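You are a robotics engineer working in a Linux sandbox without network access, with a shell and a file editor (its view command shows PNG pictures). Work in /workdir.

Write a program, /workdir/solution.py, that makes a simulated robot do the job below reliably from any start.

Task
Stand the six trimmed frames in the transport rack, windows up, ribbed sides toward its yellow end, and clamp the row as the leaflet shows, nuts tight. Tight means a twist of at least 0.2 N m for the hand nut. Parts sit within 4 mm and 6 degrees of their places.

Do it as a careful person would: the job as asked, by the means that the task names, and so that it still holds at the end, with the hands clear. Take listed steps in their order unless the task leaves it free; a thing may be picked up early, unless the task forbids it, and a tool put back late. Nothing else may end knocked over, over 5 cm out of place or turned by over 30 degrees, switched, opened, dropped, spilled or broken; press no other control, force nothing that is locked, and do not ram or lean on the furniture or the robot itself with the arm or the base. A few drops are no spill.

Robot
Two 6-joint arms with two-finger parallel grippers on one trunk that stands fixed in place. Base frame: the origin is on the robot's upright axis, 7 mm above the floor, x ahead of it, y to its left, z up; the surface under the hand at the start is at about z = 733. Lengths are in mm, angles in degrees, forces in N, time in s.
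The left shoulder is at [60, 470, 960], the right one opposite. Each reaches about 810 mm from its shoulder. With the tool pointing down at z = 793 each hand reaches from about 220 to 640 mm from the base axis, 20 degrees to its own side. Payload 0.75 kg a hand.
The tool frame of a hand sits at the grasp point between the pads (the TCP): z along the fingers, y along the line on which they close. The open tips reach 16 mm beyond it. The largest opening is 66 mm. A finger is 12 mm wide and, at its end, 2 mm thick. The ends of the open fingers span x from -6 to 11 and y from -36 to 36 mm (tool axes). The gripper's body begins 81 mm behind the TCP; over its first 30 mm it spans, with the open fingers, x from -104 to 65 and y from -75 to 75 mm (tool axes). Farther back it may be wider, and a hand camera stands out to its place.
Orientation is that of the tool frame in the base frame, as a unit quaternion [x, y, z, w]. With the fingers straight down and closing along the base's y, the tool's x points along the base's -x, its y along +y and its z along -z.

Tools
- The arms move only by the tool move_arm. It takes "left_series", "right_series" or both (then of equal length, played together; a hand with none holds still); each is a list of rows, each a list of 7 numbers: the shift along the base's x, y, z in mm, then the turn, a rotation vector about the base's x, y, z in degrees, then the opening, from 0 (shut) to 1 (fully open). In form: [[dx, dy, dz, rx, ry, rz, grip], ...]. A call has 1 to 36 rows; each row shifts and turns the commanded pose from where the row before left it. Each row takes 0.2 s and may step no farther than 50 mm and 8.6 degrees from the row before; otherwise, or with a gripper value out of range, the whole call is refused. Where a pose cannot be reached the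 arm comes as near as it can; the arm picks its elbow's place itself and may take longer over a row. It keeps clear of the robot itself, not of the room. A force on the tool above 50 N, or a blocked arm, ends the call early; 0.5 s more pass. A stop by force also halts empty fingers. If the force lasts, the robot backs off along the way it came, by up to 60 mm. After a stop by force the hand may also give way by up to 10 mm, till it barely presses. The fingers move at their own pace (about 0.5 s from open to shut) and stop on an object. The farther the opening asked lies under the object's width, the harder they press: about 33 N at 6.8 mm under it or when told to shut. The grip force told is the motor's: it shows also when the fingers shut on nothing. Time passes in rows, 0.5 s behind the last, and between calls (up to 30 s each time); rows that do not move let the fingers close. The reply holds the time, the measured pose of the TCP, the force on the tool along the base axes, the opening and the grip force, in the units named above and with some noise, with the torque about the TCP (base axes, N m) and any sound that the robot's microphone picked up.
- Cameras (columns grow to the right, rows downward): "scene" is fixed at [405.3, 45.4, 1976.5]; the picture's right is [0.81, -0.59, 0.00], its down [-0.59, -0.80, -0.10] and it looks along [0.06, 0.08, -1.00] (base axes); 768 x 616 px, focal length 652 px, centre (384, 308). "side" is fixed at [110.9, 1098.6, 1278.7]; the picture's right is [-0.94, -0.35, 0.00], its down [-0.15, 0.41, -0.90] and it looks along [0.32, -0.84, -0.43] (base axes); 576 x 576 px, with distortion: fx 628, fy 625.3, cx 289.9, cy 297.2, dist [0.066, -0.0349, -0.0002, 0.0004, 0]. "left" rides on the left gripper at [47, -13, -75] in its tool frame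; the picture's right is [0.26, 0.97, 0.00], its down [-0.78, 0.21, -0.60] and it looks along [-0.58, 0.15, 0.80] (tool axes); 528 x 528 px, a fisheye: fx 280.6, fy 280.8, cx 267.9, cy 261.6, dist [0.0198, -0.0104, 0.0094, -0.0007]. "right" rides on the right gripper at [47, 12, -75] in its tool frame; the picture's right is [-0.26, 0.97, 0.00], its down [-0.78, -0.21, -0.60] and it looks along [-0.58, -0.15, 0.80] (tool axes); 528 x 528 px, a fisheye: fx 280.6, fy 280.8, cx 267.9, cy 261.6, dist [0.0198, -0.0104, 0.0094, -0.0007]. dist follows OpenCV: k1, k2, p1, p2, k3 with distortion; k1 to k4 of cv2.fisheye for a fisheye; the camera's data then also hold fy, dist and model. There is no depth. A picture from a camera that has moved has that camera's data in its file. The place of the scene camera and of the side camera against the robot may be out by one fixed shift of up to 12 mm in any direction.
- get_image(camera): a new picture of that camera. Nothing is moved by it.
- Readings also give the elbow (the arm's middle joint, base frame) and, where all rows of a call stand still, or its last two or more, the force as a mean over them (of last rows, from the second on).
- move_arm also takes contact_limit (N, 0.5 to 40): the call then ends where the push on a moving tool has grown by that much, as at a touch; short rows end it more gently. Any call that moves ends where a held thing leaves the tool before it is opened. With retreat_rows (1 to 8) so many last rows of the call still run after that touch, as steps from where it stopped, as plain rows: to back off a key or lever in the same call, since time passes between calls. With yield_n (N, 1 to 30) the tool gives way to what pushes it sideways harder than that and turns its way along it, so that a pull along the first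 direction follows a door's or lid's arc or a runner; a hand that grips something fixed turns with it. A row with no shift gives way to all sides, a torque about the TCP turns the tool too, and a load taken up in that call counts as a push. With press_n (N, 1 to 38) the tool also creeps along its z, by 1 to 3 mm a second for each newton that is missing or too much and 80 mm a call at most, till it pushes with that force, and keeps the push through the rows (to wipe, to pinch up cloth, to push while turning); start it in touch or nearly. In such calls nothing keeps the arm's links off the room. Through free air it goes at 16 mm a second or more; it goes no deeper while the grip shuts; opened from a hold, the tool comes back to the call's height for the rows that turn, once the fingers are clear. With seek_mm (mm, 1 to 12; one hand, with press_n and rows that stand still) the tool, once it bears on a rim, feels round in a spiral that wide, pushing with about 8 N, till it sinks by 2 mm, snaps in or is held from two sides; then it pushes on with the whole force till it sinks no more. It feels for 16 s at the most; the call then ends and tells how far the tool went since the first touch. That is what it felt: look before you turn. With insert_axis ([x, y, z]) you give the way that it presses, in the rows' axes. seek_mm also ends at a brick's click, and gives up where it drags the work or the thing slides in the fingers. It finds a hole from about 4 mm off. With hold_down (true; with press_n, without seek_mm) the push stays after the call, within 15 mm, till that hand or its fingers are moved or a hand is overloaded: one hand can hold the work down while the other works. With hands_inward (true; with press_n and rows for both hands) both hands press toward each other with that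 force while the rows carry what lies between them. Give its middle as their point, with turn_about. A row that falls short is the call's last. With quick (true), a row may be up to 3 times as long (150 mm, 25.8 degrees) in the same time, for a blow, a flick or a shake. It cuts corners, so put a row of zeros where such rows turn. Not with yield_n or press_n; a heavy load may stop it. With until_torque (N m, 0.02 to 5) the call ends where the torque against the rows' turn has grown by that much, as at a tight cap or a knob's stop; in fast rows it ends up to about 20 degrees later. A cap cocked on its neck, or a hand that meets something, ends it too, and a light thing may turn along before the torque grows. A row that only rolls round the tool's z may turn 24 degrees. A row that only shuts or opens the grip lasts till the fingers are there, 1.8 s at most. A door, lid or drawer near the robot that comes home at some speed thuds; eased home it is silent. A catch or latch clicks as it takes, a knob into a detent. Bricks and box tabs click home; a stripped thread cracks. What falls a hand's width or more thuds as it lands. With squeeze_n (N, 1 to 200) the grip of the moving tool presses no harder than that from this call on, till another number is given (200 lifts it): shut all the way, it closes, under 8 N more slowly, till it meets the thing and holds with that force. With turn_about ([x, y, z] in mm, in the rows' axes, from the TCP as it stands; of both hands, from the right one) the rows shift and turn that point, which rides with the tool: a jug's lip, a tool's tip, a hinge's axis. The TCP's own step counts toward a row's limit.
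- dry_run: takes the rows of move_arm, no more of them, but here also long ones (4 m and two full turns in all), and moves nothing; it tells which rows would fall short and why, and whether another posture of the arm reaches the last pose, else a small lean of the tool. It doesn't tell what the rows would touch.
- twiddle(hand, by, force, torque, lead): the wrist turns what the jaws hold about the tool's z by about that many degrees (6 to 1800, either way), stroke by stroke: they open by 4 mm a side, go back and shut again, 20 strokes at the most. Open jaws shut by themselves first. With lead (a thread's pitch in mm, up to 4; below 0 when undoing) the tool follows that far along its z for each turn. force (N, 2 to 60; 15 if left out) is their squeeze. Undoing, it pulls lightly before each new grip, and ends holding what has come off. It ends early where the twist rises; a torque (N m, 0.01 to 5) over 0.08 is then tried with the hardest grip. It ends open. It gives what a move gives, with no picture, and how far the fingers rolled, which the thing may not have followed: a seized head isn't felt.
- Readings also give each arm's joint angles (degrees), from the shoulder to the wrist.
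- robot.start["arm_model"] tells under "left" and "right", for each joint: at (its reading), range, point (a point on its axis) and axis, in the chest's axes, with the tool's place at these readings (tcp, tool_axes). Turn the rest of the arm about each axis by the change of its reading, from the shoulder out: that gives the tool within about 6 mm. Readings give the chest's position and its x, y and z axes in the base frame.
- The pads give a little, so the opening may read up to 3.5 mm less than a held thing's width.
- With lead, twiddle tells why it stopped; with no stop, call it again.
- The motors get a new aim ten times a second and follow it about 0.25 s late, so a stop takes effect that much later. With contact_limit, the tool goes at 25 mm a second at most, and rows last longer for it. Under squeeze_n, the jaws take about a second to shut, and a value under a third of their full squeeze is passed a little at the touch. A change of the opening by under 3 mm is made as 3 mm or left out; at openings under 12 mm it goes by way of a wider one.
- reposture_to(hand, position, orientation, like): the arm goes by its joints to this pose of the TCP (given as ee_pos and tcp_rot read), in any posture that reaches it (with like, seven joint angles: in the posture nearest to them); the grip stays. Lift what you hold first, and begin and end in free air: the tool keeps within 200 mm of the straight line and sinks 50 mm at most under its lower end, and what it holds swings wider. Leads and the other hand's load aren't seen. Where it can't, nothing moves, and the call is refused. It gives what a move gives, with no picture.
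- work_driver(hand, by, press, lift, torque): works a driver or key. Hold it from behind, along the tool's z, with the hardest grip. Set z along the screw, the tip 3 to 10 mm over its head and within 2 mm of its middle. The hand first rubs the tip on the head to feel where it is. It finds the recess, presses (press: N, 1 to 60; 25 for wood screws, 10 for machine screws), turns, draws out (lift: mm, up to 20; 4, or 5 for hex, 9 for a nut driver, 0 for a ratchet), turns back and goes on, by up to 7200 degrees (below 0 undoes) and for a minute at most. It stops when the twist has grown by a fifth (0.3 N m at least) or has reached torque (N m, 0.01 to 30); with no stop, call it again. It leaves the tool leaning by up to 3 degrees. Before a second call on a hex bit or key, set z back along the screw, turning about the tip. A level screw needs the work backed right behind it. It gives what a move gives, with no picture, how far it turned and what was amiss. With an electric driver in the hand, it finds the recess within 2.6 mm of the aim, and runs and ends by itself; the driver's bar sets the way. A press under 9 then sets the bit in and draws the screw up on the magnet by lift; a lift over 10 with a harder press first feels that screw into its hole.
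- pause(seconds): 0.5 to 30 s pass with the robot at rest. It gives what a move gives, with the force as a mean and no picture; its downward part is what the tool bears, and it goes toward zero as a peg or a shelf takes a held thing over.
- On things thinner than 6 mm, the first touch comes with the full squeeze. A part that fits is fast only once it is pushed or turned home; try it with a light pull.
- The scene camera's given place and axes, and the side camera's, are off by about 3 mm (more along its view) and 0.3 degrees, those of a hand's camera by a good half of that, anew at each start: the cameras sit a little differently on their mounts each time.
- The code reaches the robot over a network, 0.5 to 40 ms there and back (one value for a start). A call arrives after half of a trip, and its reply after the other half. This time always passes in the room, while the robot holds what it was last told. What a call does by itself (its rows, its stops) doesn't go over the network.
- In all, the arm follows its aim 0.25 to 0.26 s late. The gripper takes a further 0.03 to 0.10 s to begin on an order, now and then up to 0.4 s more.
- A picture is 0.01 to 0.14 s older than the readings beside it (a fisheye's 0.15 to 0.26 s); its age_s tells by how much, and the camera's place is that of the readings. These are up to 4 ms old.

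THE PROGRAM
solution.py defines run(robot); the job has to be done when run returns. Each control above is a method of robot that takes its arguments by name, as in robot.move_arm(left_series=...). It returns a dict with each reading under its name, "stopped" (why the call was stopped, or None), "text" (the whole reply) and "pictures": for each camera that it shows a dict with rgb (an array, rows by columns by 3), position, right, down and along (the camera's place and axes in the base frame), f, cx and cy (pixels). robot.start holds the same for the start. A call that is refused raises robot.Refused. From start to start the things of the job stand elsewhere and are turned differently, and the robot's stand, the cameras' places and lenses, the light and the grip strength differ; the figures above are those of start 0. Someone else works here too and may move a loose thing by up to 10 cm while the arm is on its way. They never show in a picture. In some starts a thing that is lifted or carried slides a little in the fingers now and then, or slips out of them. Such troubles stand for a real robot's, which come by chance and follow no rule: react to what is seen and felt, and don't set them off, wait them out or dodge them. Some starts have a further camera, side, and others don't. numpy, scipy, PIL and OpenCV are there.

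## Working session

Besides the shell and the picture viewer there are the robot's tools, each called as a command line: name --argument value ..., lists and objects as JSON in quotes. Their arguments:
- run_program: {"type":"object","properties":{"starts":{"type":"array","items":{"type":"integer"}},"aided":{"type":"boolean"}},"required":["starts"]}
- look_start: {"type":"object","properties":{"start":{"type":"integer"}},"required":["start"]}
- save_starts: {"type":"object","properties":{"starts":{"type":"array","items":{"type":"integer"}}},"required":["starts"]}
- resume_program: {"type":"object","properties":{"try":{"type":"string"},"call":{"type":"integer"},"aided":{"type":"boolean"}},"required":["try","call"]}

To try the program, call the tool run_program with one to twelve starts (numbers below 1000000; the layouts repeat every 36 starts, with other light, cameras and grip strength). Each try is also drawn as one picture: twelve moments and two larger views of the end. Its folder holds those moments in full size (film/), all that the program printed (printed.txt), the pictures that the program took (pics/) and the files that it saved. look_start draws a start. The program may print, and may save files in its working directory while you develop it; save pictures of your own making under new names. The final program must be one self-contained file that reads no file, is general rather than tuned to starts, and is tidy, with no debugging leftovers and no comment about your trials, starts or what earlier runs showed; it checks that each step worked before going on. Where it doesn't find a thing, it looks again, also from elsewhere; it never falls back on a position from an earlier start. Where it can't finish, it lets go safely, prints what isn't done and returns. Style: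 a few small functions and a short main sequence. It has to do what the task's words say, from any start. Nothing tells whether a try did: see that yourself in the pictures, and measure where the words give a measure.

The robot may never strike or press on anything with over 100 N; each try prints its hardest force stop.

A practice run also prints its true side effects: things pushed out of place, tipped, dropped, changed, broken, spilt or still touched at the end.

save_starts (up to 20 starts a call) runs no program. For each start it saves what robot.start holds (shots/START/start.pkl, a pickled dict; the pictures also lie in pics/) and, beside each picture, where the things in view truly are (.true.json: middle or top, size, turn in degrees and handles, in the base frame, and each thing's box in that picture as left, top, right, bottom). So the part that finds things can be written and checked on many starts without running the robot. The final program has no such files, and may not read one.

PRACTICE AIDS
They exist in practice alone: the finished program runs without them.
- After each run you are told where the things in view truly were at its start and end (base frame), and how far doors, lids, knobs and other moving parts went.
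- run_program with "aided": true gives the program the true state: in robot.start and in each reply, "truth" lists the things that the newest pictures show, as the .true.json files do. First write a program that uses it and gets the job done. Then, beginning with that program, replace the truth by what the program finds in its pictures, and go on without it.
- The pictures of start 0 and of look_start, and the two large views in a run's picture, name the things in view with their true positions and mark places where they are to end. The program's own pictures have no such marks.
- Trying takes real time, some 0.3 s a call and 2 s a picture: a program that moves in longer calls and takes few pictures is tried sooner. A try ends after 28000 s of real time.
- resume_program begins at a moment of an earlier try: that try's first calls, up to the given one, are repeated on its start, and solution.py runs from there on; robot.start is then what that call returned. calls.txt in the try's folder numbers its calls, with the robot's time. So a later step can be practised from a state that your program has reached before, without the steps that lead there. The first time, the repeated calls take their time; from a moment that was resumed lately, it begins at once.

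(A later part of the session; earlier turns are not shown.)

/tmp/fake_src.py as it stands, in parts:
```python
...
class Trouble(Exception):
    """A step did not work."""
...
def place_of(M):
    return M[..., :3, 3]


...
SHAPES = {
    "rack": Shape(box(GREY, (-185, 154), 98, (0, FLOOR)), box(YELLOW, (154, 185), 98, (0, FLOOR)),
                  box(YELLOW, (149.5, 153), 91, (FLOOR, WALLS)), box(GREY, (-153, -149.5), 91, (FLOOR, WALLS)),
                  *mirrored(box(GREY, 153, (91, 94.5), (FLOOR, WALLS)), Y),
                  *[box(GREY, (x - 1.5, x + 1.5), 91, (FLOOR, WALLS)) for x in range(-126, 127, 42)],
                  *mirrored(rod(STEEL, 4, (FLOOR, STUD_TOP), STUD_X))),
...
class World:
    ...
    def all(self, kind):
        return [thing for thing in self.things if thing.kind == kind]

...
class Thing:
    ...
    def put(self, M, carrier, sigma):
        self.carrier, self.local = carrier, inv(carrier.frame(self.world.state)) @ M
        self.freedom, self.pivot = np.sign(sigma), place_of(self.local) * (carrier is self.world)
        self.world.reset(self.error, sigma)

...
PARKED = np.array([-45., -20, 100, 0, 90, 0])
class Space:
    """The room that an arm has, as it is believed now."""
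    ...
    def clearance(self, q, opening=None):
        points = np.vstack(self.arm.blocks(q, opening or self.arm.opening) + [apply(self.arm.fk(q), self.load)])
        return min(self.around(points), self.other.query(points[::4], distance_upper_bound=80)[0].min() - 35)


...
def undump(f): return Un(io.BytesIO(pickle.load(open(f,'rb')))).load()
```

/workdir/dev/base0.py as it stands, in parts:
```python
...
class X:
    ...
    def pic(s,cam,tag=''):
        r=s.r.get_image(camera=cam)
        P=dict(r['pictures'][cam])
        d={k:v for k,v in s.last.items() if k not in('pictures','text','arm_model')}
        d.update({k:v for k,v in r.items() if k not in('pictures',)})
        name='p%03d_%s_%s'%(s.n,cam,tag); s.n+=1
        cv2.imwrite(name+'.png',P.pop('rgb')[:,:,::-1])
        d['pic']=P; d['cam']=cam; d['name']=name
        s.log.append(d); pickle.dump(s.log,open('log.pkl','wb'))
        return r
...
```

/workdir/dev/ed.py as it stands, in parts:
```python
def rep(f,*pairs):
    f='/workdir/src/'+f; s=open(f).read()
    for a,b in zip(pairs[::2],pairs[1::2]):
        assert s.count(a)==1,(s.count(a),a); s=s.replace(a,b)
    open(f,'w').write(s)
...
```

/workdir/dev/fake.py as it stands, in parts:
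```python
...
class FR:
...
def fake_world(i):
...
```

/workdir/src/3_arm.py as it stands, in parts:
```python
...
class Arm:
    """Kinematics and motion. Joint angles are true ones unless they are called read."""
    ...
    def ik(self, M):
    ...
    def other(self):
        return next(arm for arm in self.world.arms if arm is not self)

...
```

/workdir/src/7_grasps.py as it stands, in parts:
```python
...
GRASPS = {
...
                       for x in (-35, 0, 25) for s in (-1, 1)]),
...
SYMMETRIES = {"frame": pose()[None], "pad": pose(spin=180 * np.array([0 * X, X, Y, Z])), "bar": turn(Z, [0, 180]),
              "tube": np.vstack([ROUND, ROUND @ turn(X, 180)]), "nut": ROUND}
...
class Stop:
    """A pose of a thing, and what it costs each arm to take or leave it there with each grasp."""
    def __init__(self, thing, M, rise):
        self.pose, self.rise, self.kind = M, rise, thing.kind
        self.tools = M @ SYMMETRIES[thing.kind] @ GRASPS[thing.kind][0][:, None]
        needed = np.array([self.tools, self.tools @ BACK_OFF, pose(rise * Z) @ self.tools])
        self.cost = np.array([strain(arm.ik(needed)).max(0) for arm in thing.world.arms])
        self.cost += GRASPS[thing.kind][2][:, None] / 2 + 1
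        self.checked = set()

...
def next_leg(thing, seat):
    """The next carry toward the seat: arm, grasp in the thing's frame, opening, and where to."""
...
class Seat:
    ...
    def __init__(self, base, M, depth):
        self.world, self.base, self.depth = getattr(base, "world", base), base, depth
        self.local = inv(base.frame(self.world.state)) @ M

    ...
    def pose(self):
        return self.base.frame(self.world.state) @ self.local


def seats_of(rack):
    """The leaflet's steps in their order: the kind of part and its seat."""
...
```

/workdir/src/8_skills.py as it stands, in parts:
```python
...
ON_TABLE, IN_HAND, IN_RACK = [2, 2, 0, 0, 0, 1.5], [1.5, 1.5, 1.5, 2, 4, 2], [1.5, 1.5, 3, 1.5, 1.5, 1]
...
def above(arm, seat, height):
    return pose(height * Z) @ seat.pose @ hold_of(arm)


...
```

```bash
cd /workdir && cat src/7_grasps.py src/8_skills.py src/hook.py src/exp.py dev/fake.py mk.sh dev/ed.py
```

```text
# ---------------------------------------------------------------- grasps and stopovers

SPARE = 6


def grasps(point, closing, approach, width, tilts, cost=0, leans=(0,)):
    """Tool poses in a thing's frame, tilted about the closing line, with their widths and costs."""
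    base = pose(point, spin_of(np.transpose([np.cross(closing, approach), closing, approach])))
    return [(base @ turn(X, lean) @ turn(Y, tilt) @ pose(-9 * Z, roll * Z), width, cost + (tilt / 70) ** 2 + abs(lean) / 12)
            for tilt, lean, roll in itertools.product(tilts, leans, (0, 180))]


def fitting(kind, *families):
    """Those grasps in which the open hand is clear of the thing itself."""
    body, distance = np.vstack(PALM + [apply(mount, CAMERA) for mount in MOUNTS.values()]), SHAPES[kind].distance
    good = [(M, width, cost) for M, width, cost in itertools.chain(*families) if distance(apply(M, body)).min() > 6
            and distance(apply(M, np.vstack(fingers(width + SPARE) + fingers(width + 2 * SPARE)))).min() > 1.5]
    return [np.array(column) for column in zip(*good)]


SWEEP = range(-60, 61, 10)
GRASPS = {
    "frame": fitting("frame", *[grasps((x, 67, -10), Z, -Y, 16, SWEEP, abs(x) / 40) for x in (-60, -35, 0, 25, 62)],
                     *[grasps((x, 68, -s * 3 - 10), Y, s * Z, 14.5, SWEEP, 1 + abs(x) / 60)
                       for x in (-35, 0, 25) for s in (-1, 1)]),
    "pad": fitting("pad", grasps((0, 0, 33), X, -Z, 20, SWEEP),
                   grasps((0, 80, 37), X, -unit(Y + Z), 20, range(-30, 41, 10))),
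    "tube": fitting("tube", *[grasps(z * Z, Y, -Z, 20, range(0, 91, 10), (68 - z) / 100) for z in (68, 40, 0)]),
    "bar": fitting("bar", *[grasps((x, 0, 3), Y, -Z, 30, SWEEP, abs(x) / 25, (-20, 0, 20)) for x in range(-60, 61, 20)]),
    "nut": fitting("nut", grasps(2.5 * Z, Y, -Z, 30, range(0, 46, 5))),
}
ROUND = turn(Z, np.arange(0, 360, 15))
SYMMETRIES = {"frame": pose()[None], "pad": pose(spin=180 * np.array([0 * X, X, Y, Z])), "bar": turn(Z, [0, 180]),
              "tube": np.vstack([ROUND, ROUND @ turn(X, 180)]), "nut": ROUND}
BACK_OFF = pose(-45 * Z)


def strain(q):
    """The cost of a posture: a stretched arm is less exact."""
    return np.where(in_reach(q), 12 / (q[..., 2] - 22).clip(1) + (q[..., 3] / 200) ** 2 + (q[..., 5] / 190) ** 6, np.inf)


class Stop:
    """A pose of a thing, and what it costs each arm to take or leave it there with each grasp."""

    def __init__(self, thing, M, rise):
        self.pose, self.rise, self.kind = M, rise, thing.kind
        self.tools = M @ SYMMETRIES[thing.kind] @ GRASPS[thing.kind][0][:, None]
        needed = np.array([self.tools, self.tools @ BACK_OFF, pose(rise * Z) @ self.tools])
        self.cost = np.array([strain(arm.ik(needed)).max(0) for arm in thing.world.arms])
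        self.cost += GRASPS[thing.kind][2][:, None] / 2 + 1
        self.checked = set()

    def tool(self, hand, grasp):
        return self.tools[grasp, self.cost[hand, grasp].argmin()]

    def check(self, space, hand, grasp):
        """Add the cost of a narrow place to this choice; False if that was done before."""
        choice, tool = (hand, grasp, self.cost[hand, grasp].argmin()), self.tool(hand, grasp)
        if choice in self.checked:
            return False
        self.checked.add(choice)
        room, opening = 45, GRASPS[self.kind][1][grasp] + SPARE
        for back in (0, 20, 45):
            if room > 0:
                q = space.arm.ik(tool @ pose(-back * Z))
                body = np.vstack(space.arm.blocks(q, opening)[4:])
                room = min(room, space.clearance(q, opening) - .5, space.around(body) - 5)
        self.cost[choice] += 4 / (room + 1) if room > 0 else np.inf
        return True


def resting(kind, way):
    """The pose of a thing that rests on the table's origin, turned this way."""
    return pose(-apply(way, SHAPES[kind].corners)[:, 2].min() * Z) @ way


def stopovers(thing, space, count):
    """Poses in which the thing stands upright on free table, amid the places where things were found."""
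    world, upright = thing.world, resting(thing.kind, turn(X, 90 * (thing.kind == "frame")))
    places = RNG.uniform((200, -550, 0), (700, 600, 0), (20 * count, 3))
    poses = world.table @ pose(places) @ turn(Z, RNG.uniform(0, 360, len(places))) @ upright
    poses = poses[(world.area.find_simplex(apply(poses, thing.shape.corners)[..., :2]) >= 0).all(1)]
    return itertools.islice((M for M in poses if space.around(apply(M, thing.points)) > 22), count)


def cheapest_legs(cost):
    """The cheapest one to three legs (from, to, hold) from stop 0 to stop 1, given cost[stop, hold]."""
    spent, trails, best = np.where(np.arange(len(cost)), np.inf, 0), [[]] * len(cost), (np.inf, None)
    for _ in range(3):
        taken = spent[:, None] + cost
        source, left = taken.argmin(0), taken.min(0) + cost
        trails = [trails[source[hold]] + [(source[hold], stop, hold)] for stop, hold in enumerate(left.argmin(1))]
        spent = left.min(1)
        if spent[1] < best[0]:
            best = spent[1], trails[1]
    return best[1]


def next_leg(thing, seat):
    """The next carry toward the seat: arm, grasp in the thing's frame, opening, and where to."""
    arms = thing.world.arms
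    spaces, above_table = [Space(arm, thing) for arm in arms], Space(arms[0], thing)
    above_table.high[0] = -np.inf
    for space in spaces:
        space.other = cKDTree(np.vstack(space.arm.other.blocks(PARKED, 66)))
    stops = [Stop(thing, thing.pose, 45), Stop(thing, seat.pose, seat.depth + 20)]
    stops += [Stop(thing, M, 45) for M in stopovers(thing, above_table, 250)]
    cost = np.array([stop.cost.min(2) for stop in stops])
    while legs := cheapest_legs(cost.reshape(len(stops), -1)):
        ends = sorted((stop, *divmod(hold, cost.shape[2])) for *pair, hold in legs for stop in pair)
        fresh = next((end for end in ends if stops[end[0]].check(spaces[end[1]], *end[1:])), None)
        if fresh is None:
            goal, (hand, grasp) = stops[legs[0][1]], divmod(legs[0][2], cost.shape[2])
            hold = inv(thing.pose) @ stops[0].tool(hand, grasp)
            end = goal.tool(hand, grasp) @ inv(hold)
            target = Seat(seat.base, end, seat.depth) if goal is stops[1] else Seat(thing.world, end, 0)
            return arms[hand], hold, GRASPS[thing.kind][1][grasp], target
        cost[fresh] = stops[fresh[0]].cost[fresh[1:]].min()
    raise Trouble(f"there is no way to take the {thing.kind} to its place")


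class Seat:
    """A pose on the rack or the table, entered from above over some depth."""

    def __init__(self, base, M, depth):
        self.world, self.base, self.depth = getattr(base, "world", base), base, depth
        self.local = inv(base.frame(self.world.state)) @ M

    @property
    def pose(self):
        return self.base.frame(self.world.state) @ self.local


def seats_of(rack):
    """The leaflet's steps in their order: the kind of part and its seat."""
    ribs_to_yellow, bar_z = turn(Z, 90) @ turn(X, 90), FLOOR + 158
    steps = [("frame", pose((x, 0, FLOOR + 75)) @ ribs_to_yellow, WALLS - FLOOR) for x in range(-105, 106, 42)]
    steps += [("pad", pose((s * 138.2, 0, FLOOR + .7), s * 4.5 * Y) @ pose(45 * Z), WALLS - FLOOR) for s in (-1, 1)]
    steps += [("tube", pose((x, 0, FLOOR + 78)), STUD_TOP - FLOOR) for x in (-STUD_X, STUD_X)]
    steps += [("bar", pose(bar_z * Z), STUD_TOP - bar_z)]
    steps += [("nut", pose((x, 0, STUD_TOP + 6)), 2) for x in (-STUD_X, STUD_X)]
    return [(kind, Seat(rack, rack.pose @ M, depth)) for kind, M, depth in steps]


# ---------------------------------------------------------------- taking and putting

ON_TABLE, IN_HAND, IN_RACK = [2, 2, 0, 0, 0, 1.5], [1.5, 1.5, 1.5, 2, 4, 2], [1.5, 1.5, 3, 1.5, 1.5, 1]


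def hold_of(arm):
    return inv(arm.held.pose) @ arm.tool


def roomy_opening(arm, thing, tool, width):
    """The opening that leaves the fingers most room, on their inner and their outer sides."""
    space = Space(arm, thing)
    return max(width + np.arange(SPARE, 21, 2), key=lambda opening: min(
        (opening - width) / 2, 1 + space.around(apply(tool, np.vstack(fingers(opening))) + 8 * Z)))


def pick(arm, thing, hold, width):
    travel(arm.other, PARKED)
    arm.grip(roomy_opening(arm, thing, thing.pose @ hold, width))
    travel(arm, arm.ik(thing.pose @ hold @ BACK_OFF))
    absorb(Shot(arm.world, arm), thing)
    arm.settle(thing.pose @ hold @ pose(-24 * Z), within=1.5)
    arm.settle(thing.pose @ hold, within=1.2)
    arm.grip(0)
    log('gripped', arm.opening, place_of(inv(thing.pose) @ arm.tool) - place_of(hold))
    if arm.opening < 4:
        raise Trouble(f"the fingers missed the {thing.kind}")
    thing.put(thing.pose, arm, IN_HAND)
    arm.held = thing
    arm.glide(pose(45 * Z) @ arm.tool, 8)
    log('lifted', arm.read - arm.wanted, place_of(arm.fk(arm.read) - arm.fk(arm.wanted)))
    arm.learn()
    absorb(Shot(arm.world, arm), thing)


def above(arm, seat, height):
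    return pose(height * Z) @ seat.pose @ hold_of(arm)


def lower(arm, seat):
    thing = arm.held
    foot = thing.shape.corners[np.argsort(apply(seat.pose, thing.shape.corners)[:, 2])[:4]]
    arm.settle(above(arm, seat, seat.depth + 9), within=2)
    arm.settle(above(arm, seat, seat.depth + 4), apply(inv(hold_of(arm)), foot))
    log('hover', place_of(thing.pose - seat.pose), spin_of(thing.pose @ inv(seat.pose)))
    for height in sorted({max(seat.depth - 10, -3), -3}, reverse=True):
        arm.glide(above(arm, seat, height), 4 if seat.depth < 50 or height > 0 else 12)
        log('down', height, place_of(thing.pose - seat.pose), spin_of(thing.pose @ inv(seat.pose)), arm.read - arm.wanted)
        if (thing.pose - seat.pose)[2, 3] > max(height, 0) + 5:
            return False
    return True


def let_go(arm, width, sigma):
    thing, M = arm.held, arm.held.pose
    arm.grip(roomy_opening(arm, thing, arm.tool, width))
    thing.put(M, arm.world, sigma)
    arm.held = None
    arm.glide(arm.tool @ BACK_OFF)
    arm.learn()


def put_down(arm, seat, opening):
    thing = arm.held
    travel(arm, arm.ik(above(arm, seat, seat.depth + 18)))
    for attempt in range(3):
        thing.doubt(1, 2)
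        inspect(thing, 2)
        absorb(Shot(arm.world, arm), thing)
        log('in hand', arm.world.state[thing.error])
        if lower(arm, seat):
            break
        arm.glide(above(arm, seat, seat.depth + 18))
    if thing.kind != 'nut' or not seat.depth:
        let_go(arm, opening, IN_RACK)


import pickle, time, os, traceback
np.set_printoptions(suppress=True,precision=2,linewidth=200)
NAMES={'transport rack':('rack',(0,0,-95)),'trimmed frame':('frame',(7,0,0)),'foam pad':('pad',(0,0,0)),'spacer tube':('tube',(0,0,0)),'hold-down bar':('bar',(0,0,0)),'hand nut':('nut',(0,0,0)),'peg board':('board',(0,0,-20)),'leaflet':('leaflet',(0,-28,0))}
class Dev: n=0; calls=0; truth=[]; all={}; t0=time.time(); time=0; rt=0; reply=None; f=None; save=True
def log(*a):
    if Dev.f is None: Dev.f=open('log.txt','w')
    print('[%d %.0fs %.0f/%.0f]'%(Dev.calls,Dev.time,Dev.rt,time.time()-Dev.t0),*a,file=Dev.f,flush=True)
def true_pose(t):
    k,o=NAMES[t['name']]; M=pose(t['centre'])@turn(Z,t.get('yaw',0))@turn(X,t.get('tilt',0))@pose(o)
    return k,(M@turn(X,63) if k=='leaflet' else M)
class Proxy:
    def __init__(s,r): s.r=r; s.start=r.start; s.Refused=r.Refused; s.see(r.start)
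    def see(s,r):
        if r.get('truth') and r.get('pictures'):
            Dev.truth=[t for t in r['truth'] if t['name'] in NAMES and abs(t['centre'][1])<750]
            for t in Dev.truth: Dev.all[t['name'],tuple(t['centre'])]=t
    def __getattr__(s,n):
        f=getattr(s.r,n)
        def g(**k):
            t=time.time(); r=f(**k); Dev.rt+=time.time()-t; Dev.calls+=1; Dev.time=r.get('time',Dev.time); s.see(r)
            if n!='get_image': Dev.reply=r
            extra={k:v for k,v in r.items() if not k.startswith(('left','right','chest')) and k not in('time','text','pictures','truth') and v}
            if extra: log('REPLY',extra)
            return r
        return g
def terr(thing):
    c=[(norm(place_of(M-thing.pose)),i,M,t) for i,t in enumerate(Dev.truth) for k,M in [true_pose(t)] if k==thing.kind]
    if not c or min(c)[0]>60: return None
    _,_,M,t=min(c); return np.r_[place_of(thing.pose@inv(pose(NAMES[t['name']][1])))-t['centre'],spin_of(thing.pose@inv(M))].round(1)
def draw(shot,name,arms=False):
    im=cv2.resize((255*(shot.rgb[:,:,::-1]/255)**.7).astype(np.uint8),None,fx=2,fy=2,interpolation=cv2.INTER_CUBIC)
    for o in outlines_of(shot,shot.world.things):
        miss,found=o.match(cv2.GaussianBlur(shot.rgb,(0,0),.7),shot.world.state,4)
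        for p,ok in zip(o.pixels(shot.world.state),found&(abs(miss)<1.3)):
            x,y=np.round((p+.5)*2-1).astype(int); im[y:y+2,x:x+2]=(0,255,255) if ok else (0,0,255)
    m=cv2.resize(shot.clear_view(),None,fx=2,fy=2); im[cv2.morphologyEx(m,cv2.MORPH_GRADIENT,np.ones((2,2)))>0]=(255,0,255)
    cv2.imwrite(name+'.jpg',im,[1,88])
_absorb=absorb
def absorb(shot,*focus):
    before=[t.pose for t in focus]; fits=_absorb(shot,*focus); Dev.n+=1; name='v%03d'%Dev.n
    if Dev.save: draw(shot,name)
    log(name,shot.arm.name if shot.arm else 'scene',' '.join('%s%s%d'%('*'*(t in focus),t.kind[:2],min(9,10*f)) for t,f in fits.items()),*[x for t,b in zip(focus,before) for x in('d%d moved %.1f %.1f'%(norm(place_of(shot.pose-t.pose)),*gap(b,t.pose)),'err',terr(t))])
    return fits
def checkpoint(world,tag=''):
    r=world.robot; world.robot=None; pickle.dump(dump(world),open('ck%d.pkl'%Dev.calls,'wb')); world.robot=r; log('checkpoint',tag)
import io
class Pk(pickle.Pickler):
    def persistent_id(s,o): return o.__name__ if isinstance(o,type) and globals().get(o.__name__) is o and o.__module__==__name__ else None
class Un(pickle.Unpickler):
    def persistent_load(s,n): return globals()[n]
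def dump(o): b=io.BytesIO(); Pk(b).dump(o); return b.getvalue()
def undump(f): return Un(io.BytesIO(pickle.load(open(f,'rb')))).load()
def setup(robot):
    world=World(robot)
    for arm in world.arms: arm.resync(); arm.follow([arm.ik(pose(Z*(1100-arm.tool[2,3]))@arm.tool),PARKED],48); arm.learn()
    shot=Shot(world); T=[true_pose(t) for t in Dev.all.values()]; K=[M for k,M in T if k=='rack'][0]; world.state[world.height]=K[2,3]-740
    rack=Thing(world,'rack',K,[5,5,0,0,0,2]); absorb(shot,rack)
    shots=[shot]+survey(world,rack)
    for s in shots: s.rgb=np.uint8(s.rgb)
    world.robot=None; pickle.dump(dump((world,shots,list(Dev.all.values()))),open('survey.pkl','wb')); world.robot=robot
    for s in shots: s.rgb=np.float32(s.rgb)
    for t in Dev.all.values():
        k,M=true_pose(t)
        if k!='rack': Thing(world,k,pose(Z*(rack.pose-K)[2,3])@M,[3,3,0,0,0,2])
    for s in shots: absorb(s)
    Dev.truth=list(Dev.all.values())
    for t in world.things: log(t.kind,terr(t))
    log(world.state[:37]); log(np.sqrt(np.diag(world.cov))[:37])
    world.area=Delaunay(np.vstack([apply(t.pose,t.shape.corners)[:,:2] for t in world.things]))
    return world
def run(robot):
  try:
    robot=Proxy(robot)
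    if robot.start['time']>0:
        world=undump(RESUME); world.robot=robot; Dev.calls=int(RESUME.split('ck')[-1][:-4])
        for t in world.things: t.shape=SHAPES[t.kind]
    else: world=setup(robot)
    for i,(kind,seat) in enumerate(seats_of(world.all('rack')[0])):
        if any(t.seat==i for t in world.things) or i not in STEPS: continue
        checkpoint(world,(i,kind))
        thing=min((t for t in world.all(kind) if t.seat is None),key=lambda t:norm(place_of(t.pose-seat.pose))+1000*((t.pose[1,3]>-150)!=(i<4))*(kind=='frame'))
        for leg in range(3):
            inspect(thing,1)
            arm,hold,opening,target=next_leg(thing,seat); log('LEG',kind,arm.name,place_of(hold),hold[:3,2],hold[:3,1],place_of(target.pose),target.depth)
            pick(arm,thing,hold,opening); put_down(arm,target,opening)
            if target.depth: break
        thing.seat=i
        if kind=='nut': break
        inspect(thing,1); log('SEATED',place_of(thing.pose-target.pose),spin_of(thing.pose@inv(target.pose)))
    checkpoint(world,'end')
  except Exception: log(traceback.format_exc()); print(traceback.format_exc()[-800:])
STEPS=[6,8,9,10,11]; RESUME="/workdir/runs/010_start9/ck120.pkl"
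import sys,glob,json,pickle,os
src=''.join(open(f).read() for f in sorted(glob.glob('/workdir/src/[1-9]_*.py')))+open('/workdir/src/hook.py').read()
open('/tmp/fake_src.py','w').write(src); exec(compile(src,'/tmp/fake_src.py','exec'))
def log(*a): pass
class FR:
    def __init__(s,i): s.start=pickle.load(open(f'/workdir/shots/{i}/start.pkl','rb')); s.t=0
def play(self,rows,**k):
    self.world.robot.t+=.2*len(rows)+.5*(1+len(rows)//36); self.read=self.wanted; self.opening=max(self.jaws,16)
def fake_world(i):
    w=World(FR(i)); th={}
    for f in glob.glob(f'/workdir/shots/{i}/pics/*.true.json'):
        for t in json.load(open(f))['things']:
            if t['name'] in NAMES and abs(t['centre'][1])<750: th[t['name'],tuple(t['centre'])]=true_pose(t)
    w.state[w.height]=[M for k,M in th.values() if k=='rack'][0][2,3]-740
    for k,M in th.values(): Thing(w,k,M,[1,1,0,0,0,1])
    w.area=Delaunay(np.vstack([apply(t.pose,t.shape.corners)[:,:2] for t in w.things]))
    for a in w.arms: a.read=a.wanted=PARKED; a.command=a.fk(PARKED)
    return w
if __name__=='__main__':
  Arm.play=play
  class Shot:
    def __init__(s,w,arm=None): s.pose=arm.tool@arm.mount
  def absorb(shot,*f): return {t:1 for t in f}
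  for st in eval(sys.argv[1]):
    w=fake_world(st); out=[]; t0=time.time()
    for i,(kind,seat) in enumerate(seats_of(w.all('rack')[0])):
        thing=min((t for t in w.all(kind) if t.seat is None),key=lambda t:(inv(seat.base.pose)@t.pose)[0,3]//2000*1000*(kind=='frame')+norm(place_of(t.pose-seat.pose)))
        o=kind[:2]+':'
        try:
          for leg in range(4):
            arm,hold,width,target=next_leg(thing,seat); T=target.pose@hold
            o+=arm.name[0].upper()+'%d'%np.degrees(np.arccos(-T[2,2]*.999999))+('v' if abs(T[2,1])>.7 else 'l' if abs(T[2,1])>.2 else '')+('@%d'%abs((hold@pose(9*Z))[0,3]*1.001) if kind in('bar','frame') else '')
            if len(sys.argv)>2: pick(arm,thing,hold,width); put_down(arm,target,width); arm.held=None
            thing.put(target.pose,w,ON_TABLE)
            if target.depth: break
        except Trouble as e: o+='XXX'+str(e)[-9:]
        for a in w.arms: a.held=None
        thing.put(seat.pose@(pose(-45*Z)@turn(Y,4.5*(13-2*i))@pose(45*Z) if kind=='pad' else pose()),w,ON_TABLE); thing.seat=i; out.append(o)
    print(st,' '.join(out),'%.0fs %.0f'%(time.time()-t0,w.robot.t),flush=True)
#!/bin/bash
cd /workdir/src; cat [1-9]_*.py "$@" > ../solution.py; python3 -m py_compile ../solution.py; rm -rf ../__pycache__
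def rep(f,*pairs):
    f='/workdir/src/'+f; s=open(f).read()
    for a,b in zip(pairs[::2],pairs[1::2]):
        assert s.count(a)==1,(s.count(a),a); s=s.replace(a,b)
    open(f,'w').write(s)
def between(f,a,b,new):
    f='/workdir/src/'+f; s=open(f).read(); i=s.index(a); j=s.index(b,i+1) if b else len(s); open(f,'w').write(s[:i]+new+s[j:])
```

```bash
cd /workdir/dev && cat > prof.py <<'E'
import sys; sys.argv=['x']
exec(open('fake.py').read().split("if __name__")[0])
for k,v in GRASPS.items(): print(k,len(v[0]),len(SYMMETRIES[k]))
w=fake_world(9)
import cProfile,pstats,signal
for i,(kind,seat) in enumerate(seats_of(w.all('rack')[0])):
    thing=min((t for t in w.all(kind) if t.seat is None),key=lambda t:norm(place_of(t.pose-seat.pose)))
    t0=time.time()
    def h(*a): raise Trouble('timeout')
    signal.signal(signal.SIGALRM,h); signal.alarm(15)
    try: r=next_leg(thing,seat); r=r[0].name,r[3].depth
    except Trouble as e: r=e
    print(i,kind,r,time.time()-t0,flush=True)
    thing.put(seat.pose,w,ON_TABLE); thing.seat=i
E
timeout 300 python3 prof.py
```

```text
frame 207 1
pad 42 4
tube 56 48
bar 384 2
nut 20 24
0 frame ('left', 12) 5.713090419769287
1 frame ('left', 12) 6.645002365112305
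2 frame ('right', 12) 5.621352910995483
3 frame ('right', 0) 5.018702507019043
4 frame ('left', 12) 3.7104523181915283
5 frame there is no way to take the frame to its place 3.57431697845459
6 pad ('left', 0) 2.435906171798706
7 pad ('right', 12) 1.916346788406372
8 tube ('left', 178) 4.271650791168213
9 tube ('left', 0) 7.260797023773193
10 bar ('left', 20) 3.8218119144439697
11 nut ('left', 2) 2.523054599761963
12 nut timeout 15.000075101852417
```

View /workdir/start0/pics/000_scene.png

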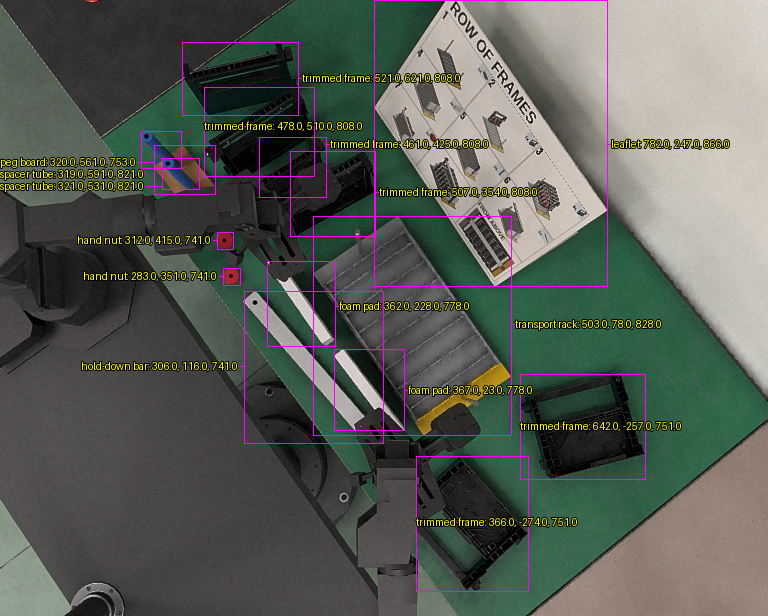

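```bash
cd /workdir/src && PYTHONPATH=../dev python3 - <<'E'
from ed import *
rep('7_grasps.py','''    def __init__(self, thing, M, rise):
        self.pose, self.rise, self.kind = M, rise, thing.kind
''','''    def __init__(self, thing, M, rise, care=4):
        self.kind, self.care = thing.kind, care
''','''        self.cost[choice] += 4 / (room + 1) if room > 0 else np.inf
''','''        self.cost[choice] += max(0, self.care / (room + 1) - len(self.checked) / 100) if room > 0 else np.inf
''','[Stop(thing, M, 45) for M in stopovers','[Stop(thing, M, 45, care=0) for M in stopovers')
E
cd ../dev; (timeout 560 python3 fake.py 'range(0,36,2)' > fake0.txt &  timeout 560 python3 fake.py 'range(1,36,2)' > fake1.txt; wait); cat fake0.txt fake1.txt | sort -n
```

```text
0 fr:L20@0 fr:L10@0 fr:L20@0 fr:L20@0 fr:XXXits place fr:R89v@35 pa:XXXits place pa:R75 tu:L20 tu:L10R40 ba:L20@0 nu:L5 nu:L0R15 47s 0
1 fr:L10@0 fr:L20@0 fr:L30@0 fr:L0@0L60@0R30@0 fr:R89v@0R30@0 fr:R89v@35 pa:L0L75 pa:R75 tu:L20 tu:L0R40 ba:XXXits place nu:L0 nu:L5R15 68s 0
2 fr:L40@0 fr:L0@0L40@0 fr:L20@0L40@35 fr:XXXits place fr:R89v@35 fr:R89v@0R30@0 pa:L0L75 pa:R75 tu:L40 tu:L10R40 ba:R40@60 nu:L20 nu:L0R10 56s 0
3 fr:R90v@0 fr:R90v@25 fr:L0@0R90v@25R20@0 fr:L0@0L90v@0 fr:L10@0L90v@0 fr:L40@0 pa:R75 pa:R75 tu:L20R40 tu:L30 ba:R40@0 nu:L25R10 nu:L10 54s 0
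4 fr:L30@0 fr:L30@0L0@0L30@0 fr:L40@0 fr:L20@0L40@0 fr:R89v@35 fr:R89v@35 pa:L5L75 pa:R75 tu:L40 tu:L30R30 ba:R40@0 nu:L45 nu:L5R0 64s 0
5 fr:L20@0 fr:L10@0L30@0 fr:L30@35 fr:XXXits place fr:R89v@0R20@0 fr:R89v@35 pa:L20L75 pa:R65 tu:L40 tu:L20R30 ba:R40@0 nu:L10 nu:L0R10 64s 0
6 fr:L30@0 fr:L20@0L0@0L30@0 fr:L30@0 fr:L10@0L40@0 fr:XXXits place fr:R89v@35 pa:L5L75 pa:R75 tu:L40 tu:L10R40 ba:XXXits place nu:L15 nu:L0R20 79s 0
7 fr:L30@0 fr:L10@0L40@0 fr:L40@35 fr:XXXits place fr:R89v@35 fr:XXXits place pa:L10L75 pa:R75 tu:L40 tu:L10R20 ba:R40@40 nu:L20 nu:L0R5 54s 0
8 fr:L40@0 fr:L10@0L40@0 fr:L20@0L40@35 fr:XXXits place fr:R89v@35 fr:R89v@35 pa:L15L75 pa:R75 tu:L40 tu:L10R50 ba:XXXits place nu:L20 nu:L10R10 58s 0
9 fr:L20@0 fr:L10@0 fr:L20@0 fr:L30@0 fr:R89v@35 fr:R89v@0R20@0 pa:L25L75 pa:R75 tu:L20 tu:L10R40 ba:L20@0 nu:L5 nu:L5R15 54s 0
10 fr:L10@0 fr:L20@0 fr:L40@0 fr:XXXits place fr:R89v@35 fr:R89v@25 pa:L25L75 pa:R75 tu:L40 tu:L10R50 ba:L30@0 nu:L0 nu:L0R0 57s 0
11 fr:R89v@0 fr:L0@0R40@35 fr:L0@0R40@0 fr:L0@0R90v@0 fr:XXXits place fr:R89v@0R20@0 pa:L25L75 pa:XXXits place tu:L50 tu:R50 ba:XXXits place nu:L25 nu:L0R10 81s 0
12 fr:L30@0 fr:L10@0L30@0 fr:L30@35 fr:L20@0L40@35 fr:R89v@35 fr:R89v@35 pa:L0L75 pa:R75 tu:L40 tu:L20R50 ba:R40@40 nu:L20 nu:L0R10 59s 0
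13 fr:L20@0 fr:L20@35 fr:XXXits place fr:XXXits place fr:XXXits place fr:R89v@35 pa:L15L75 pa:R75 tu:L20 tu:L0R50 ba:L40@0 nu:L5 nu:L0R25 42s 0
14 fr:L20@0 fr:L10@0L20@0 fr:L30@0 fr:L10@0L40@0 fr:R89v@35 fr:XXXits place pa:L15L75 pa:R75 tu:L50 tu:L20R30 ba:L40@0 nu:L10 nu:L5R10 57s 0
15 fr:L30@0 fr:L0@0L40@0 fr:XXXits place fr:XXXits place fr:R89v@35 fr:R89v@35 pa:L15L75 pa:R75 tu:L30 tu:L10R40 ba:L40@60 nu:L25 nu:L0R20 50s 0
16 fr:L40@35L60@0 fr:XXXits place fr:XXXits place fr:XXXits place fr:R89v@35 fr:R89v@25 pa:L25L75 pa:R75 tu:L70 tu:L30R30 ba:R20@20 nu:L45 nu:L0R0 51s 0
17 fr:L20@0 fr:L10@0L20@0 fr:L30@0 fr:L0@0L30@0 fr:XXXits place fr:R89v@35 pa:L0L75 pa:R75 tu:L30 tu:L20R40 ba:L40@60 nu:L15 nu:L0R15 57s 0
```

```bash
cd /workdir && ./mk.sh hook.py exp.py
```

```text
(no output)
```

resume_program --try "010_start9" --call 120 --aided true

```text
start 9: the program ran to its end; ended at 431 s after 46 calls; force stops 0; side effects: row pad is still touched; picture: runs/011_start9/film.png
truly, at the start (base frame, mm): transport rack middle [487.0, 42.0, 840.0], turned -81.0 degrees; trimmed frame middle [422.0, 261.0, 820.0], turned 12.0 degrees; trimmed frame middle [493.0, 387.0, 820.0], turned -169.0 degrees; trimmed frame middle [406.0, 431.0, 820.0], turned 11.0 degrees; trimmed frame middle [468.0, 539.0, 820.0], turned -148.0 degrees; trimmed frame middle [401.0, -287.0, 763.0], turned -76.0 degrees; trimmed frame middle [683.0, -267.0, 763.0], turned 179.0 degrees; foam pad middle [304.0, 118.0, 790.0], turned 14.0 degrees; spacer tube middle [230.0, 462.0, 833.0], turned -92.0 degrees; foam pad middle [362.0, -74.0, 790.0], turned 6.0 degrees; spacer tube middle [228.0, 402.0, 833.0], turned -92.0 degrees; hold-down bar middle [271.0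, 16.0, 753.0], turned -80.0 degrees; hand nut middle [222.0, 283.0, 753.0], turned 9.0 degrees; hand nut middle [330.0, 343.0, 753.0], turned -173.0 degrees; peg board middle [229.0, 432.0, 765.0], turned -92.0 degrees
truly, at the end (base frame, mm): transport rack middle [487.0, 42.0, 840.0], turned -81.0 degrees; trimmed frame middle [465.0, 144.0, 833.0], turned 9.0 degrees; trimmed frame middle [493.0, 387.0, 820.0], turned -169.0 degrees; trimmed frame middle [406.0, 431.0, 820.0], turned 11.0 degrees; trimmed frame middle [468.0, 539.0, 820.0], turned -148.0 degrees; trimmed frame middle [497.0, -62.0, 833.0], turned 9.0 degrees; trimmed frame middle [683.0, -267.0, 763.0], turned 179.0 degrees; foam pad middle [446.0, 282.0, 836.0], turned 107.0 degrees; spacer tube middle [230.0, 462.0, 833.0], turned -92.0 degrees; foam pad middle [362.0, -74.0, 790.0], turned 6.0 degrees; spacer tube middle [228.0, 402.0, 833.0], turned -92.0 degrees; hold-down bar middle [271.0, 16.0, 753.0], turned -80.0 degrees; hand nut middle [222.0, 283.0, 753.0], turned 9.0 degrees; hand nut middle [330.0, 343.0, 753.0], turned -173.0 degrees; peg board middle [229.0, 432.0, 765.0], turned -92.0 degrees; leaflet middle [736.0, 134.0, 878.0], turned -66.0 degrees
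Traceback (most recent call last):
  File "solution.py", line 1062, in run
    pick(arm,thing,hold,opening); put_down(arm,target,opening)
                                  ~~~~~~~~^^^^^^^^^^^^^^^^^^^^
  File "solution.py", line 965, in put_down
    travel(arm, arm.ik(above(arm, seat, seat.depth + 18)))
    ~~~~~~^^^^^^^^^^^^^^^^^^^^^^^^^^^^^^^^^^^^^^^^^^^^^^^^
  File "solution.py", line 708, in travel
    for q in route(arm, goal):
             ~~~~~^^^^^^^^^^^
  File "solution.py", line 703, in route
    raise Trouble(f"the {arm.name} arm finds no free way")
<run_path>.Trouble: the left arm finds no free way
```

```bash
cd /workdir; cat runs/011_start9/log.txt; ls runs/011_start9 runs/011_start9/film
```

```text
[120 0s 0/201] checkpoint (6, 'pad')
[123 317s 4/207] v001 left ra9 fr9 fr9 fr9 fr5 fr9 *pa9 pa9 ba9 nu7 le9 d201 moved 0.4 0.0 err [ 1.8  0.2 -0.1  0.  -0.  -0.4]
[123 317s 4/211] LEG pad left [ 0.   83.8  45.16] [-0.   -0.42 -0.91] [ 1. -0. -0.] [445.03 289.02 789.9 ] 0
[128 336s 15/223] v002 left ra5 fr7 *pa9 pa8 ba9 le9 d224 moved 0.4 0.0 err [ 1.4  0.1  0.   0.  -0.  -0.4]
[132 344s 19/227] gripped 9.5 [-0.36  0.42 -0.54]
[133 348s 23/231] lifted [-0.17 -0.18  0.2   1.12 -0.19 -1.41] [-0.14 -0.56  0.91]
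[134 348s 25/233] v003 left ra6 fr7 *pa6 ba9 le9 d187 moved 2.0 3.1 err [ 3.9 -0.2 -0.5  0.1 -3.2  0.3]
[139 371s 46/256] v004 right ra8 fr9 fr9 fr8 fr9 *pa9 ba9 nu7 le8 d349 moved 2.5 2.4 err [ 0.8  4.3 -2.9  3.4 -3.2 -0.3]
[142 380s 54/266] v005 right ra6 fr7 fr8 fr9 *pa6 tu9 nu8 nu7 bo9 le4 d346 moved 1.2 0.4 err [ 0.7  3.8 -1.8  3.7 -3.3 -0.5]
[143 380s 56/268] v006 left ra6 fr0 fr9 fr9 *pa3 nu6 d187 moved 2.0 1.0 err [ 1.2  2.2 -0.8  4.5 -2.8 -0.1]
[143 380s 56/268] in hand [-0.24 -4.32  0.79 -6.13  0.05  2.59]
[148 387s 62/274] hover [0.59 0.43 4.44] [ 0.09 -0.24 -0.05]
[149 389s 63/276] down -3 [ 0.81 -0.44 -0.35] [-0.29 -0.26  0.1 ] [-0.03 -0.39  0.01  0.02  0.01  0.05]
[155 400s 71/284] v007 left ra7 fr9 fr9 fr2 *pa8 nu8 le8 d167 moved 7.1 1.4 err [ 2.1  1.  -1.3 -0.7 -1.2 -0.2]
[155 400s 71/288] LEG pad left [-0.   88.16 40.8 ] [-0.   -0.91 -0.42] [ 1. -0. -0.] [467.4  182.85 802.95] 12
[161 420s 81/300] v008 left ra7 fr6 fr9 fr9 fr9 *pa8 nu7 le8 d224 moved 1.0 0.9 err [ 1.4  1.2 -0.6 -0.1 -0.6 -0. ]
[164 427s 85/304] gripped 9.5 [ 0.24 -0.37 -0.26]
[165 431s 89/307] lifted [-0.1  -0.18  0.15 -0.4  -0.2   0.49] [ 0.55 -0.23  0.64]
[166 431s 90/309] v009 left ra6 fr6 fr7 fr8 fr4 *pa6 le6 d182 moved 5.5 2.0 err [ 1.5  4.8  0.4  1.6 -1.2  0.2]
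[166 431s 90/327] Traceback (most recent call last):
  File "solution.py", line 1062, in run
    pick(arm,thing,hold,opening); put_down(arm,target,opening)
                                  ~~~~~~~~^^^^^^^^^^^^^^^^^^^^
  File "solution.py", line 965, in put_down
    travel(arm, arm.ik(above(arm, seat, seat.depth + 18)))
    ~~~~~~^^^^^^^^^^^^^^^^^^^^^^^^^^^^^^^^^^^^^^^^^^^^^^^^
  File "solution.py", line 708, in travel
    for q in route(arm, goal):
             ~~~~~^^^^^^^^^^^
  File "solution.py", line 703, in route
    raise Trouble(f"the {arm.name} arm finds no free way")
<run_path>.Trouble: the left arm finds no free way

runs/011_start9:
calls.txt
ck120.pkl
film
film.png
log.txt
pics
printed.txt
solution.py
v001.jpg
v002.jpg
v003.jpg
v004.jpg
v005.jpg
v006.jpg
v007.jpg
v008.jpg
v009.jpg

runs/011_start9/film:
00_0s.png
01_22s.png
02_47s.png
03_80s.png
04_106s.png
05_131s.png
06_167s.png
07_200s.png
08_241s.png
09_310s.png
10_371s.png
11_431s.png
```

View /workdir/runs/011_start9/film.png

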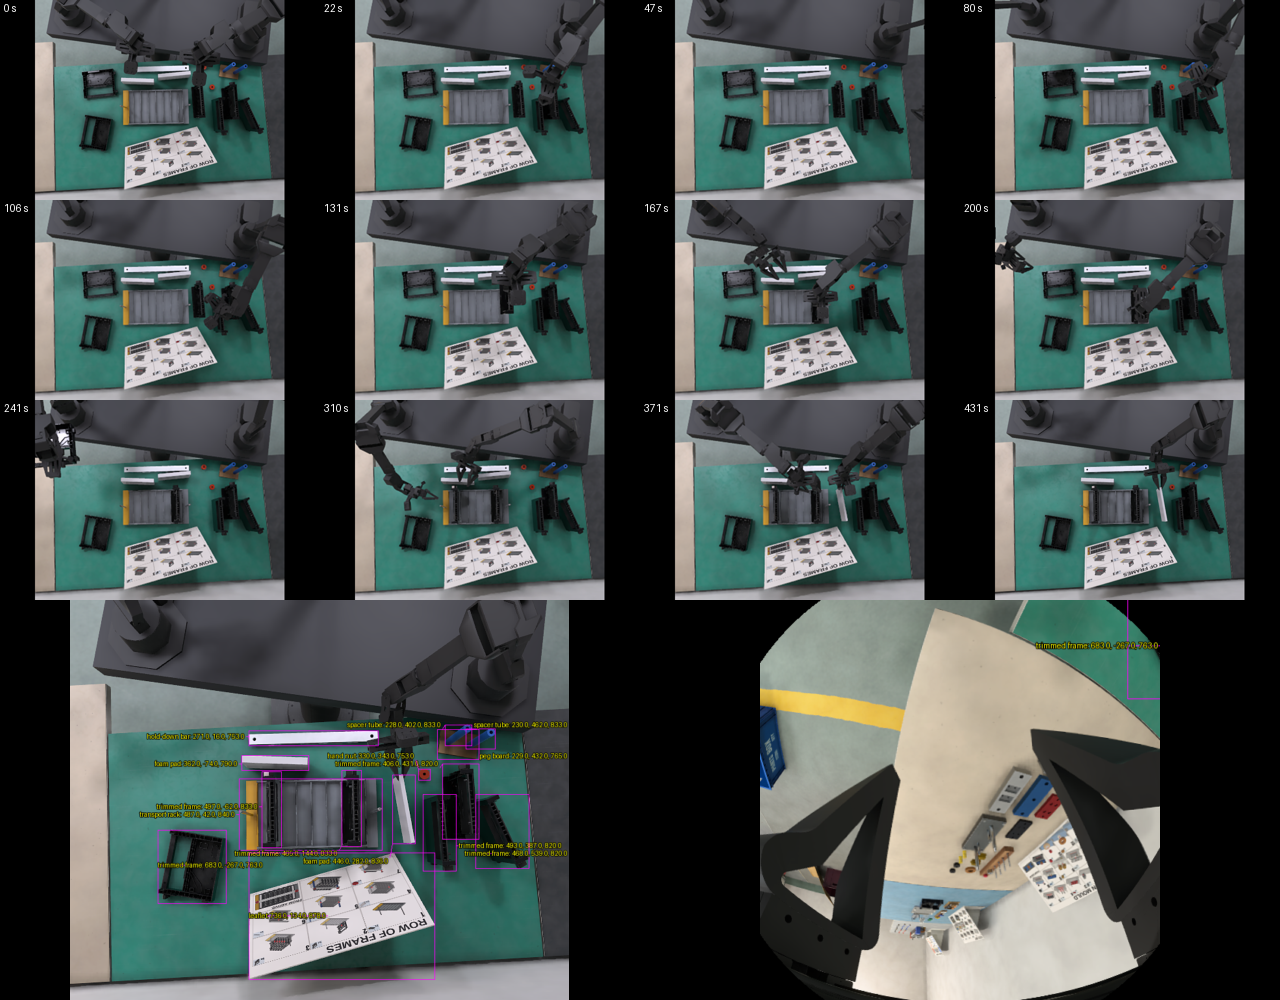

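```bash
cd /workdir/dev && cat > t2.py <<'E'
import sys; sys.argv=['x']
exec(open('fake.py').read().split("if __name__")[0])
w=undump('/workdir/runs/010_start9/ck120.pkl'); w.robot=FR(9)
for t in w.things: t.shape=SHAPES[t.kind]
Arm.play=play
kind,seat=seats_of(w.all('rack')[0])[6]
thing=min(w.all('pad'),key=lambda t:norm(place_of(t.pose-seat.pose)))
thing.put(pose((446,282,790),17*Z),w,ON_TABLE)
arm,hold,width,target=next_leg(thing,seat)
print(hold)
arm.other.read=PARKED
arm.read=arm.ik(thing.pose@hold)-arm.offsets; thing.put(thing.pose,arm,IN_HAND); arm.held=thing; arm.opening=9.5
S=Space(arm)
for h in range(0,260,20):
    q=arm.ik(above(arm,target,h)); print(h,q,S.clearance(q))
for h in range(0,260,20):
    q=arm.ik(pose(h*Z)@arm.tool); print(h,q,S.clearance(q))
print(w.robot.start['arm_model']['left'])
E
python3 t2.py
```

```text
[[-0.   -1.   -0.    0.  ]
 [-0.98  0.   -0.17  1.56]
 [ 0.17  0.   -0.98 41.86]
 [ 0.    0.    0.    1.  ]]
0 [  18.64   36.27   81.14   -7.93   55.23 -135.17] -2.2737367544323206e-13
20 [  18.64   34.52   80.1    -7.68   58.01 -135.63] 19.999999999999886
40 [  18.64   32.93   78.77   -7.45   60.89 -136.07] 25.706751484452525
60 [  18.64   31.52   77.16   -7.25   63.89 -136.51] 25.379341211458286
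80 [  18.64   30.3    75.25   -7.07   66.99 -136.94] 24.99574415508351
100 [  18.64   29.29   73.03   -6.91   70.2  -137.36] 24.923928492974284
120 [  18.64   28.5    70.47   -6.78   73.54 -137.78] 24.923928118421088
140 [  18.64   27.94   67.54   -6.68   77.   -138.21] 24.923928586612618
160 [  18.64   27.65   64.19   -6.59   80.61 -138.63] 24.923928212059394
180 [  18.64   27.65   60.36   -6.54   84.41 -139.07] 24.923928680250896
200 [  18.64   28.01   55.94   -6.51   88.45 -139.54] 25.573283813527002
220 [  18.64   28.81   50.75   -6.51   92.81 -140.03] 28.990058438250784
240 [  18.64   30.22   44.46   -6.56   97.66 -140.59] 34.52158830590194
0 [ 22.22  22.53 105.73  10.8   45.89 122.09] -10.136942198708878
20 [ 22.22  20.29 104.75  10.26  49.06 122.89] -10.136942341250771
40 [ 22.22  18.22 103.51   9.79  52.31 123.63] -10.136942163073435
60 [ 22.22  16.34 102.03   9.38  55.62 124.32] -10.136942305615296
80 [ 22.22  14.66 100.3    9.03  58.99 124.97] -7.480929339901813
100 [ 22.22  13.18  98.32   8.73  62.41 125.58] -5.4281625023119915
120 [ 22.22  11.91  96.09   8.48  65.87 126.16] -5.4354741723657725
140 [ 22.22  10.86  93.59   8.26  69.38 126.72] -4.519071593220886
160 [ 22.22  10.03  90.83   8.09  72.94 127.26] 0.44004169994804965
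180 [ 22.22   9.43  87.78   7.95  76.55 127.79] 0.44005024973729157
200 [ 22.22   9.07  84.44   7.85  80.22 128.31] 10.0287517189565
220 [ 22.22   8.95  80.77   7.77  83.97 128.83] 30.022317667444298
240 [ 22.22   9.11  76.73   7.74  87.82 129.35] 45
{'at': [49.48, 2.63, 0.0, 81.15, 0.03, 97.03, 49.43], 'range': [[-175.0, 175.0], [-104.0, 70.0], [0.0, 0.0], [2.0, 178.0], [-175.0, 175.0], [-105.0, 126.0], [-175.0, 175.0]], 'point': [[60.0, 470.0, -48.0], [60.0, 470.0, 0.0], [60.0, 470.0, 0.0], [107.6, 414.3, 297.0], [236.7, 263.2, 318.6], [301.3, 187.6, 329.5], [300.3, 188.7, 224.8]], 'axis': [[0.0, 0.0, -1.0], [0.7602, 0.6497, 0.0], [0.0, 0.0, 0.0], [0.7602, 0.6497, 0.0], [-0.6458, 0.7557, -0.1085], [0.7602, 0.6496, -0.0006], [0.0095, -0.0102, 0.9999]], 'slides': [False, False, False, False, False, False, False], 'tcp': [299.5, 189.7, 129.8], 'tool_axes': [[-1.0, 0.0001, 0.0087], [0.0002, 0.9999, 0.0102], [-0.0087, 0.0102, -0.9999]]}
```

```bash
cd /workdir/dev && sed -i 's/17\*Z/107*Z/' t2.py && python3 t2.py | head -32
```

```text
[[-0.    1.   -0.    0.  ]
 [ 0.42  0.   -0.91 88.16]
 [-0.91 -0.   -0.42 40.8 ]
 [ 0.    0.    0.    1.  ]]
0 [ 66.41  30.34 120.3  -91.14  60.46 152.24] -0.08459095727886279
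20 [ 66.41  26.94 120.6  -89.37  60.44 148.68] 5.7363337523752875
40 [ 66.41  23.65 120.63 -87.53  60.53 144.94] 5.707641526383281
60 [ 66.41  20.49 120.4  -85.63  60.73 141.06] 5.678199155875194
80 [ 66.41  17.5  119.91 -83.7   61.06 137.08] 5.642269032654042
100 [ 66.41  14.68 119.16 -81.75  61.51 133.04] 5.611811513115363
120 [ 66.41  12.05 118.14 -79.82  62.09 128.96] 5.583119287123051
140 [ 66.41   9.63 116.88 -77.94  62.8  124.88] 5.554427061131246
160 [ 66.41   7.42 115.36 -76.1   63.64 120.82] 11.636103862942065
180 [ 66.41   5.45 113.6  -74.35  64.59 116.8 ] 15.946331301100846
200 [ 66.41   3.7  111.59 -72.68  65.66 112.84] 27.035199710334577
220 [ 66.41   2.19 109.35 -71.11  66.82 108.94] 44.805340806546994
240 [ 66.41   0.92 106.87 -69.64  68.09 105.11] 45
0 [ 64.25  27.97 131.99 -89.02  63.62 157.79] 0.01907018772385527
20 [ 64.25  23.91 132.5  -87.26  63.74 153.83] 20.019070187724083
40 [ 64.25  19.94 132.72 -85.43  63.98 149.66] 40.019070187723855
60 [ 64.25  16.11 132.64 -83.54  64.35 145.34] 45
80 [ 64.25  12.45 132.27 -81.64  64.87 140.91] 45
100 [ 64.25   8.98 131.62 -79.76  65.54 136.43] 45
120 [ 64.25   5.75 130.68 -77.93  66.35 131.94] 45
140 [ 64.25   2.76 129.46 -76.18  67.29 127.49] 45
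160 [ 64.25   0.03 127.98 -74.52  68.36 123.1 ] 45
180 [ 64.25  -2.41 126.24 -72.97  69.53 118.79] 45
200 [ 64.25  -4.57 124.26 -71.55  70.79 114.6 ] 45
220 [ 64.25  -6.44 122.03 -70.25  72.13 110.51] 45
240 [ 64.25  -8.03 119.58 -69.08  73.54 106.54] 45
{'at': [49.48, 2.63, 0.0, 81.15, 0.03, 97.03, 49.43], 'range': [[-175.0, 175.0], [-104.0, 70.0], [0.0, 0.0], [2.0, 178.0], [-175.0, 175.0], [-105.0, 126.0], [-175.0, 175.0]], 'point': [[60.0, 470.0, -48.0], [60.0, 470.0, 0.0], [60.0, 470.0, 0.0], [107.6, 414.3, 297.0], [236.7, 263.2, 318.6], [301.3, 187.6, 329.5], [300.3, 188.7, 224.8]], 'axis': [[0.0, 0.0, -1.0], [0.7602, 0.6497, 0.0], [0.0, 0.0, 0.0], [0.7602, 0.6497, 0.0], [-0.6458, 0.7557, -0.1085], [0.7602, 0.6496, -0.0006], [0.0095, -0.0102, 0.9999]], 'slides': [False, False, False, False, False, False, False], 'tcp': [299.5, 189.7, 129.8], 'tool_axes': [[-1.0, 0.0001, 0.0087], [0.0002, 0.9999, 0.0102], [-0.0087, 0.0102, -0.9999]]}
```

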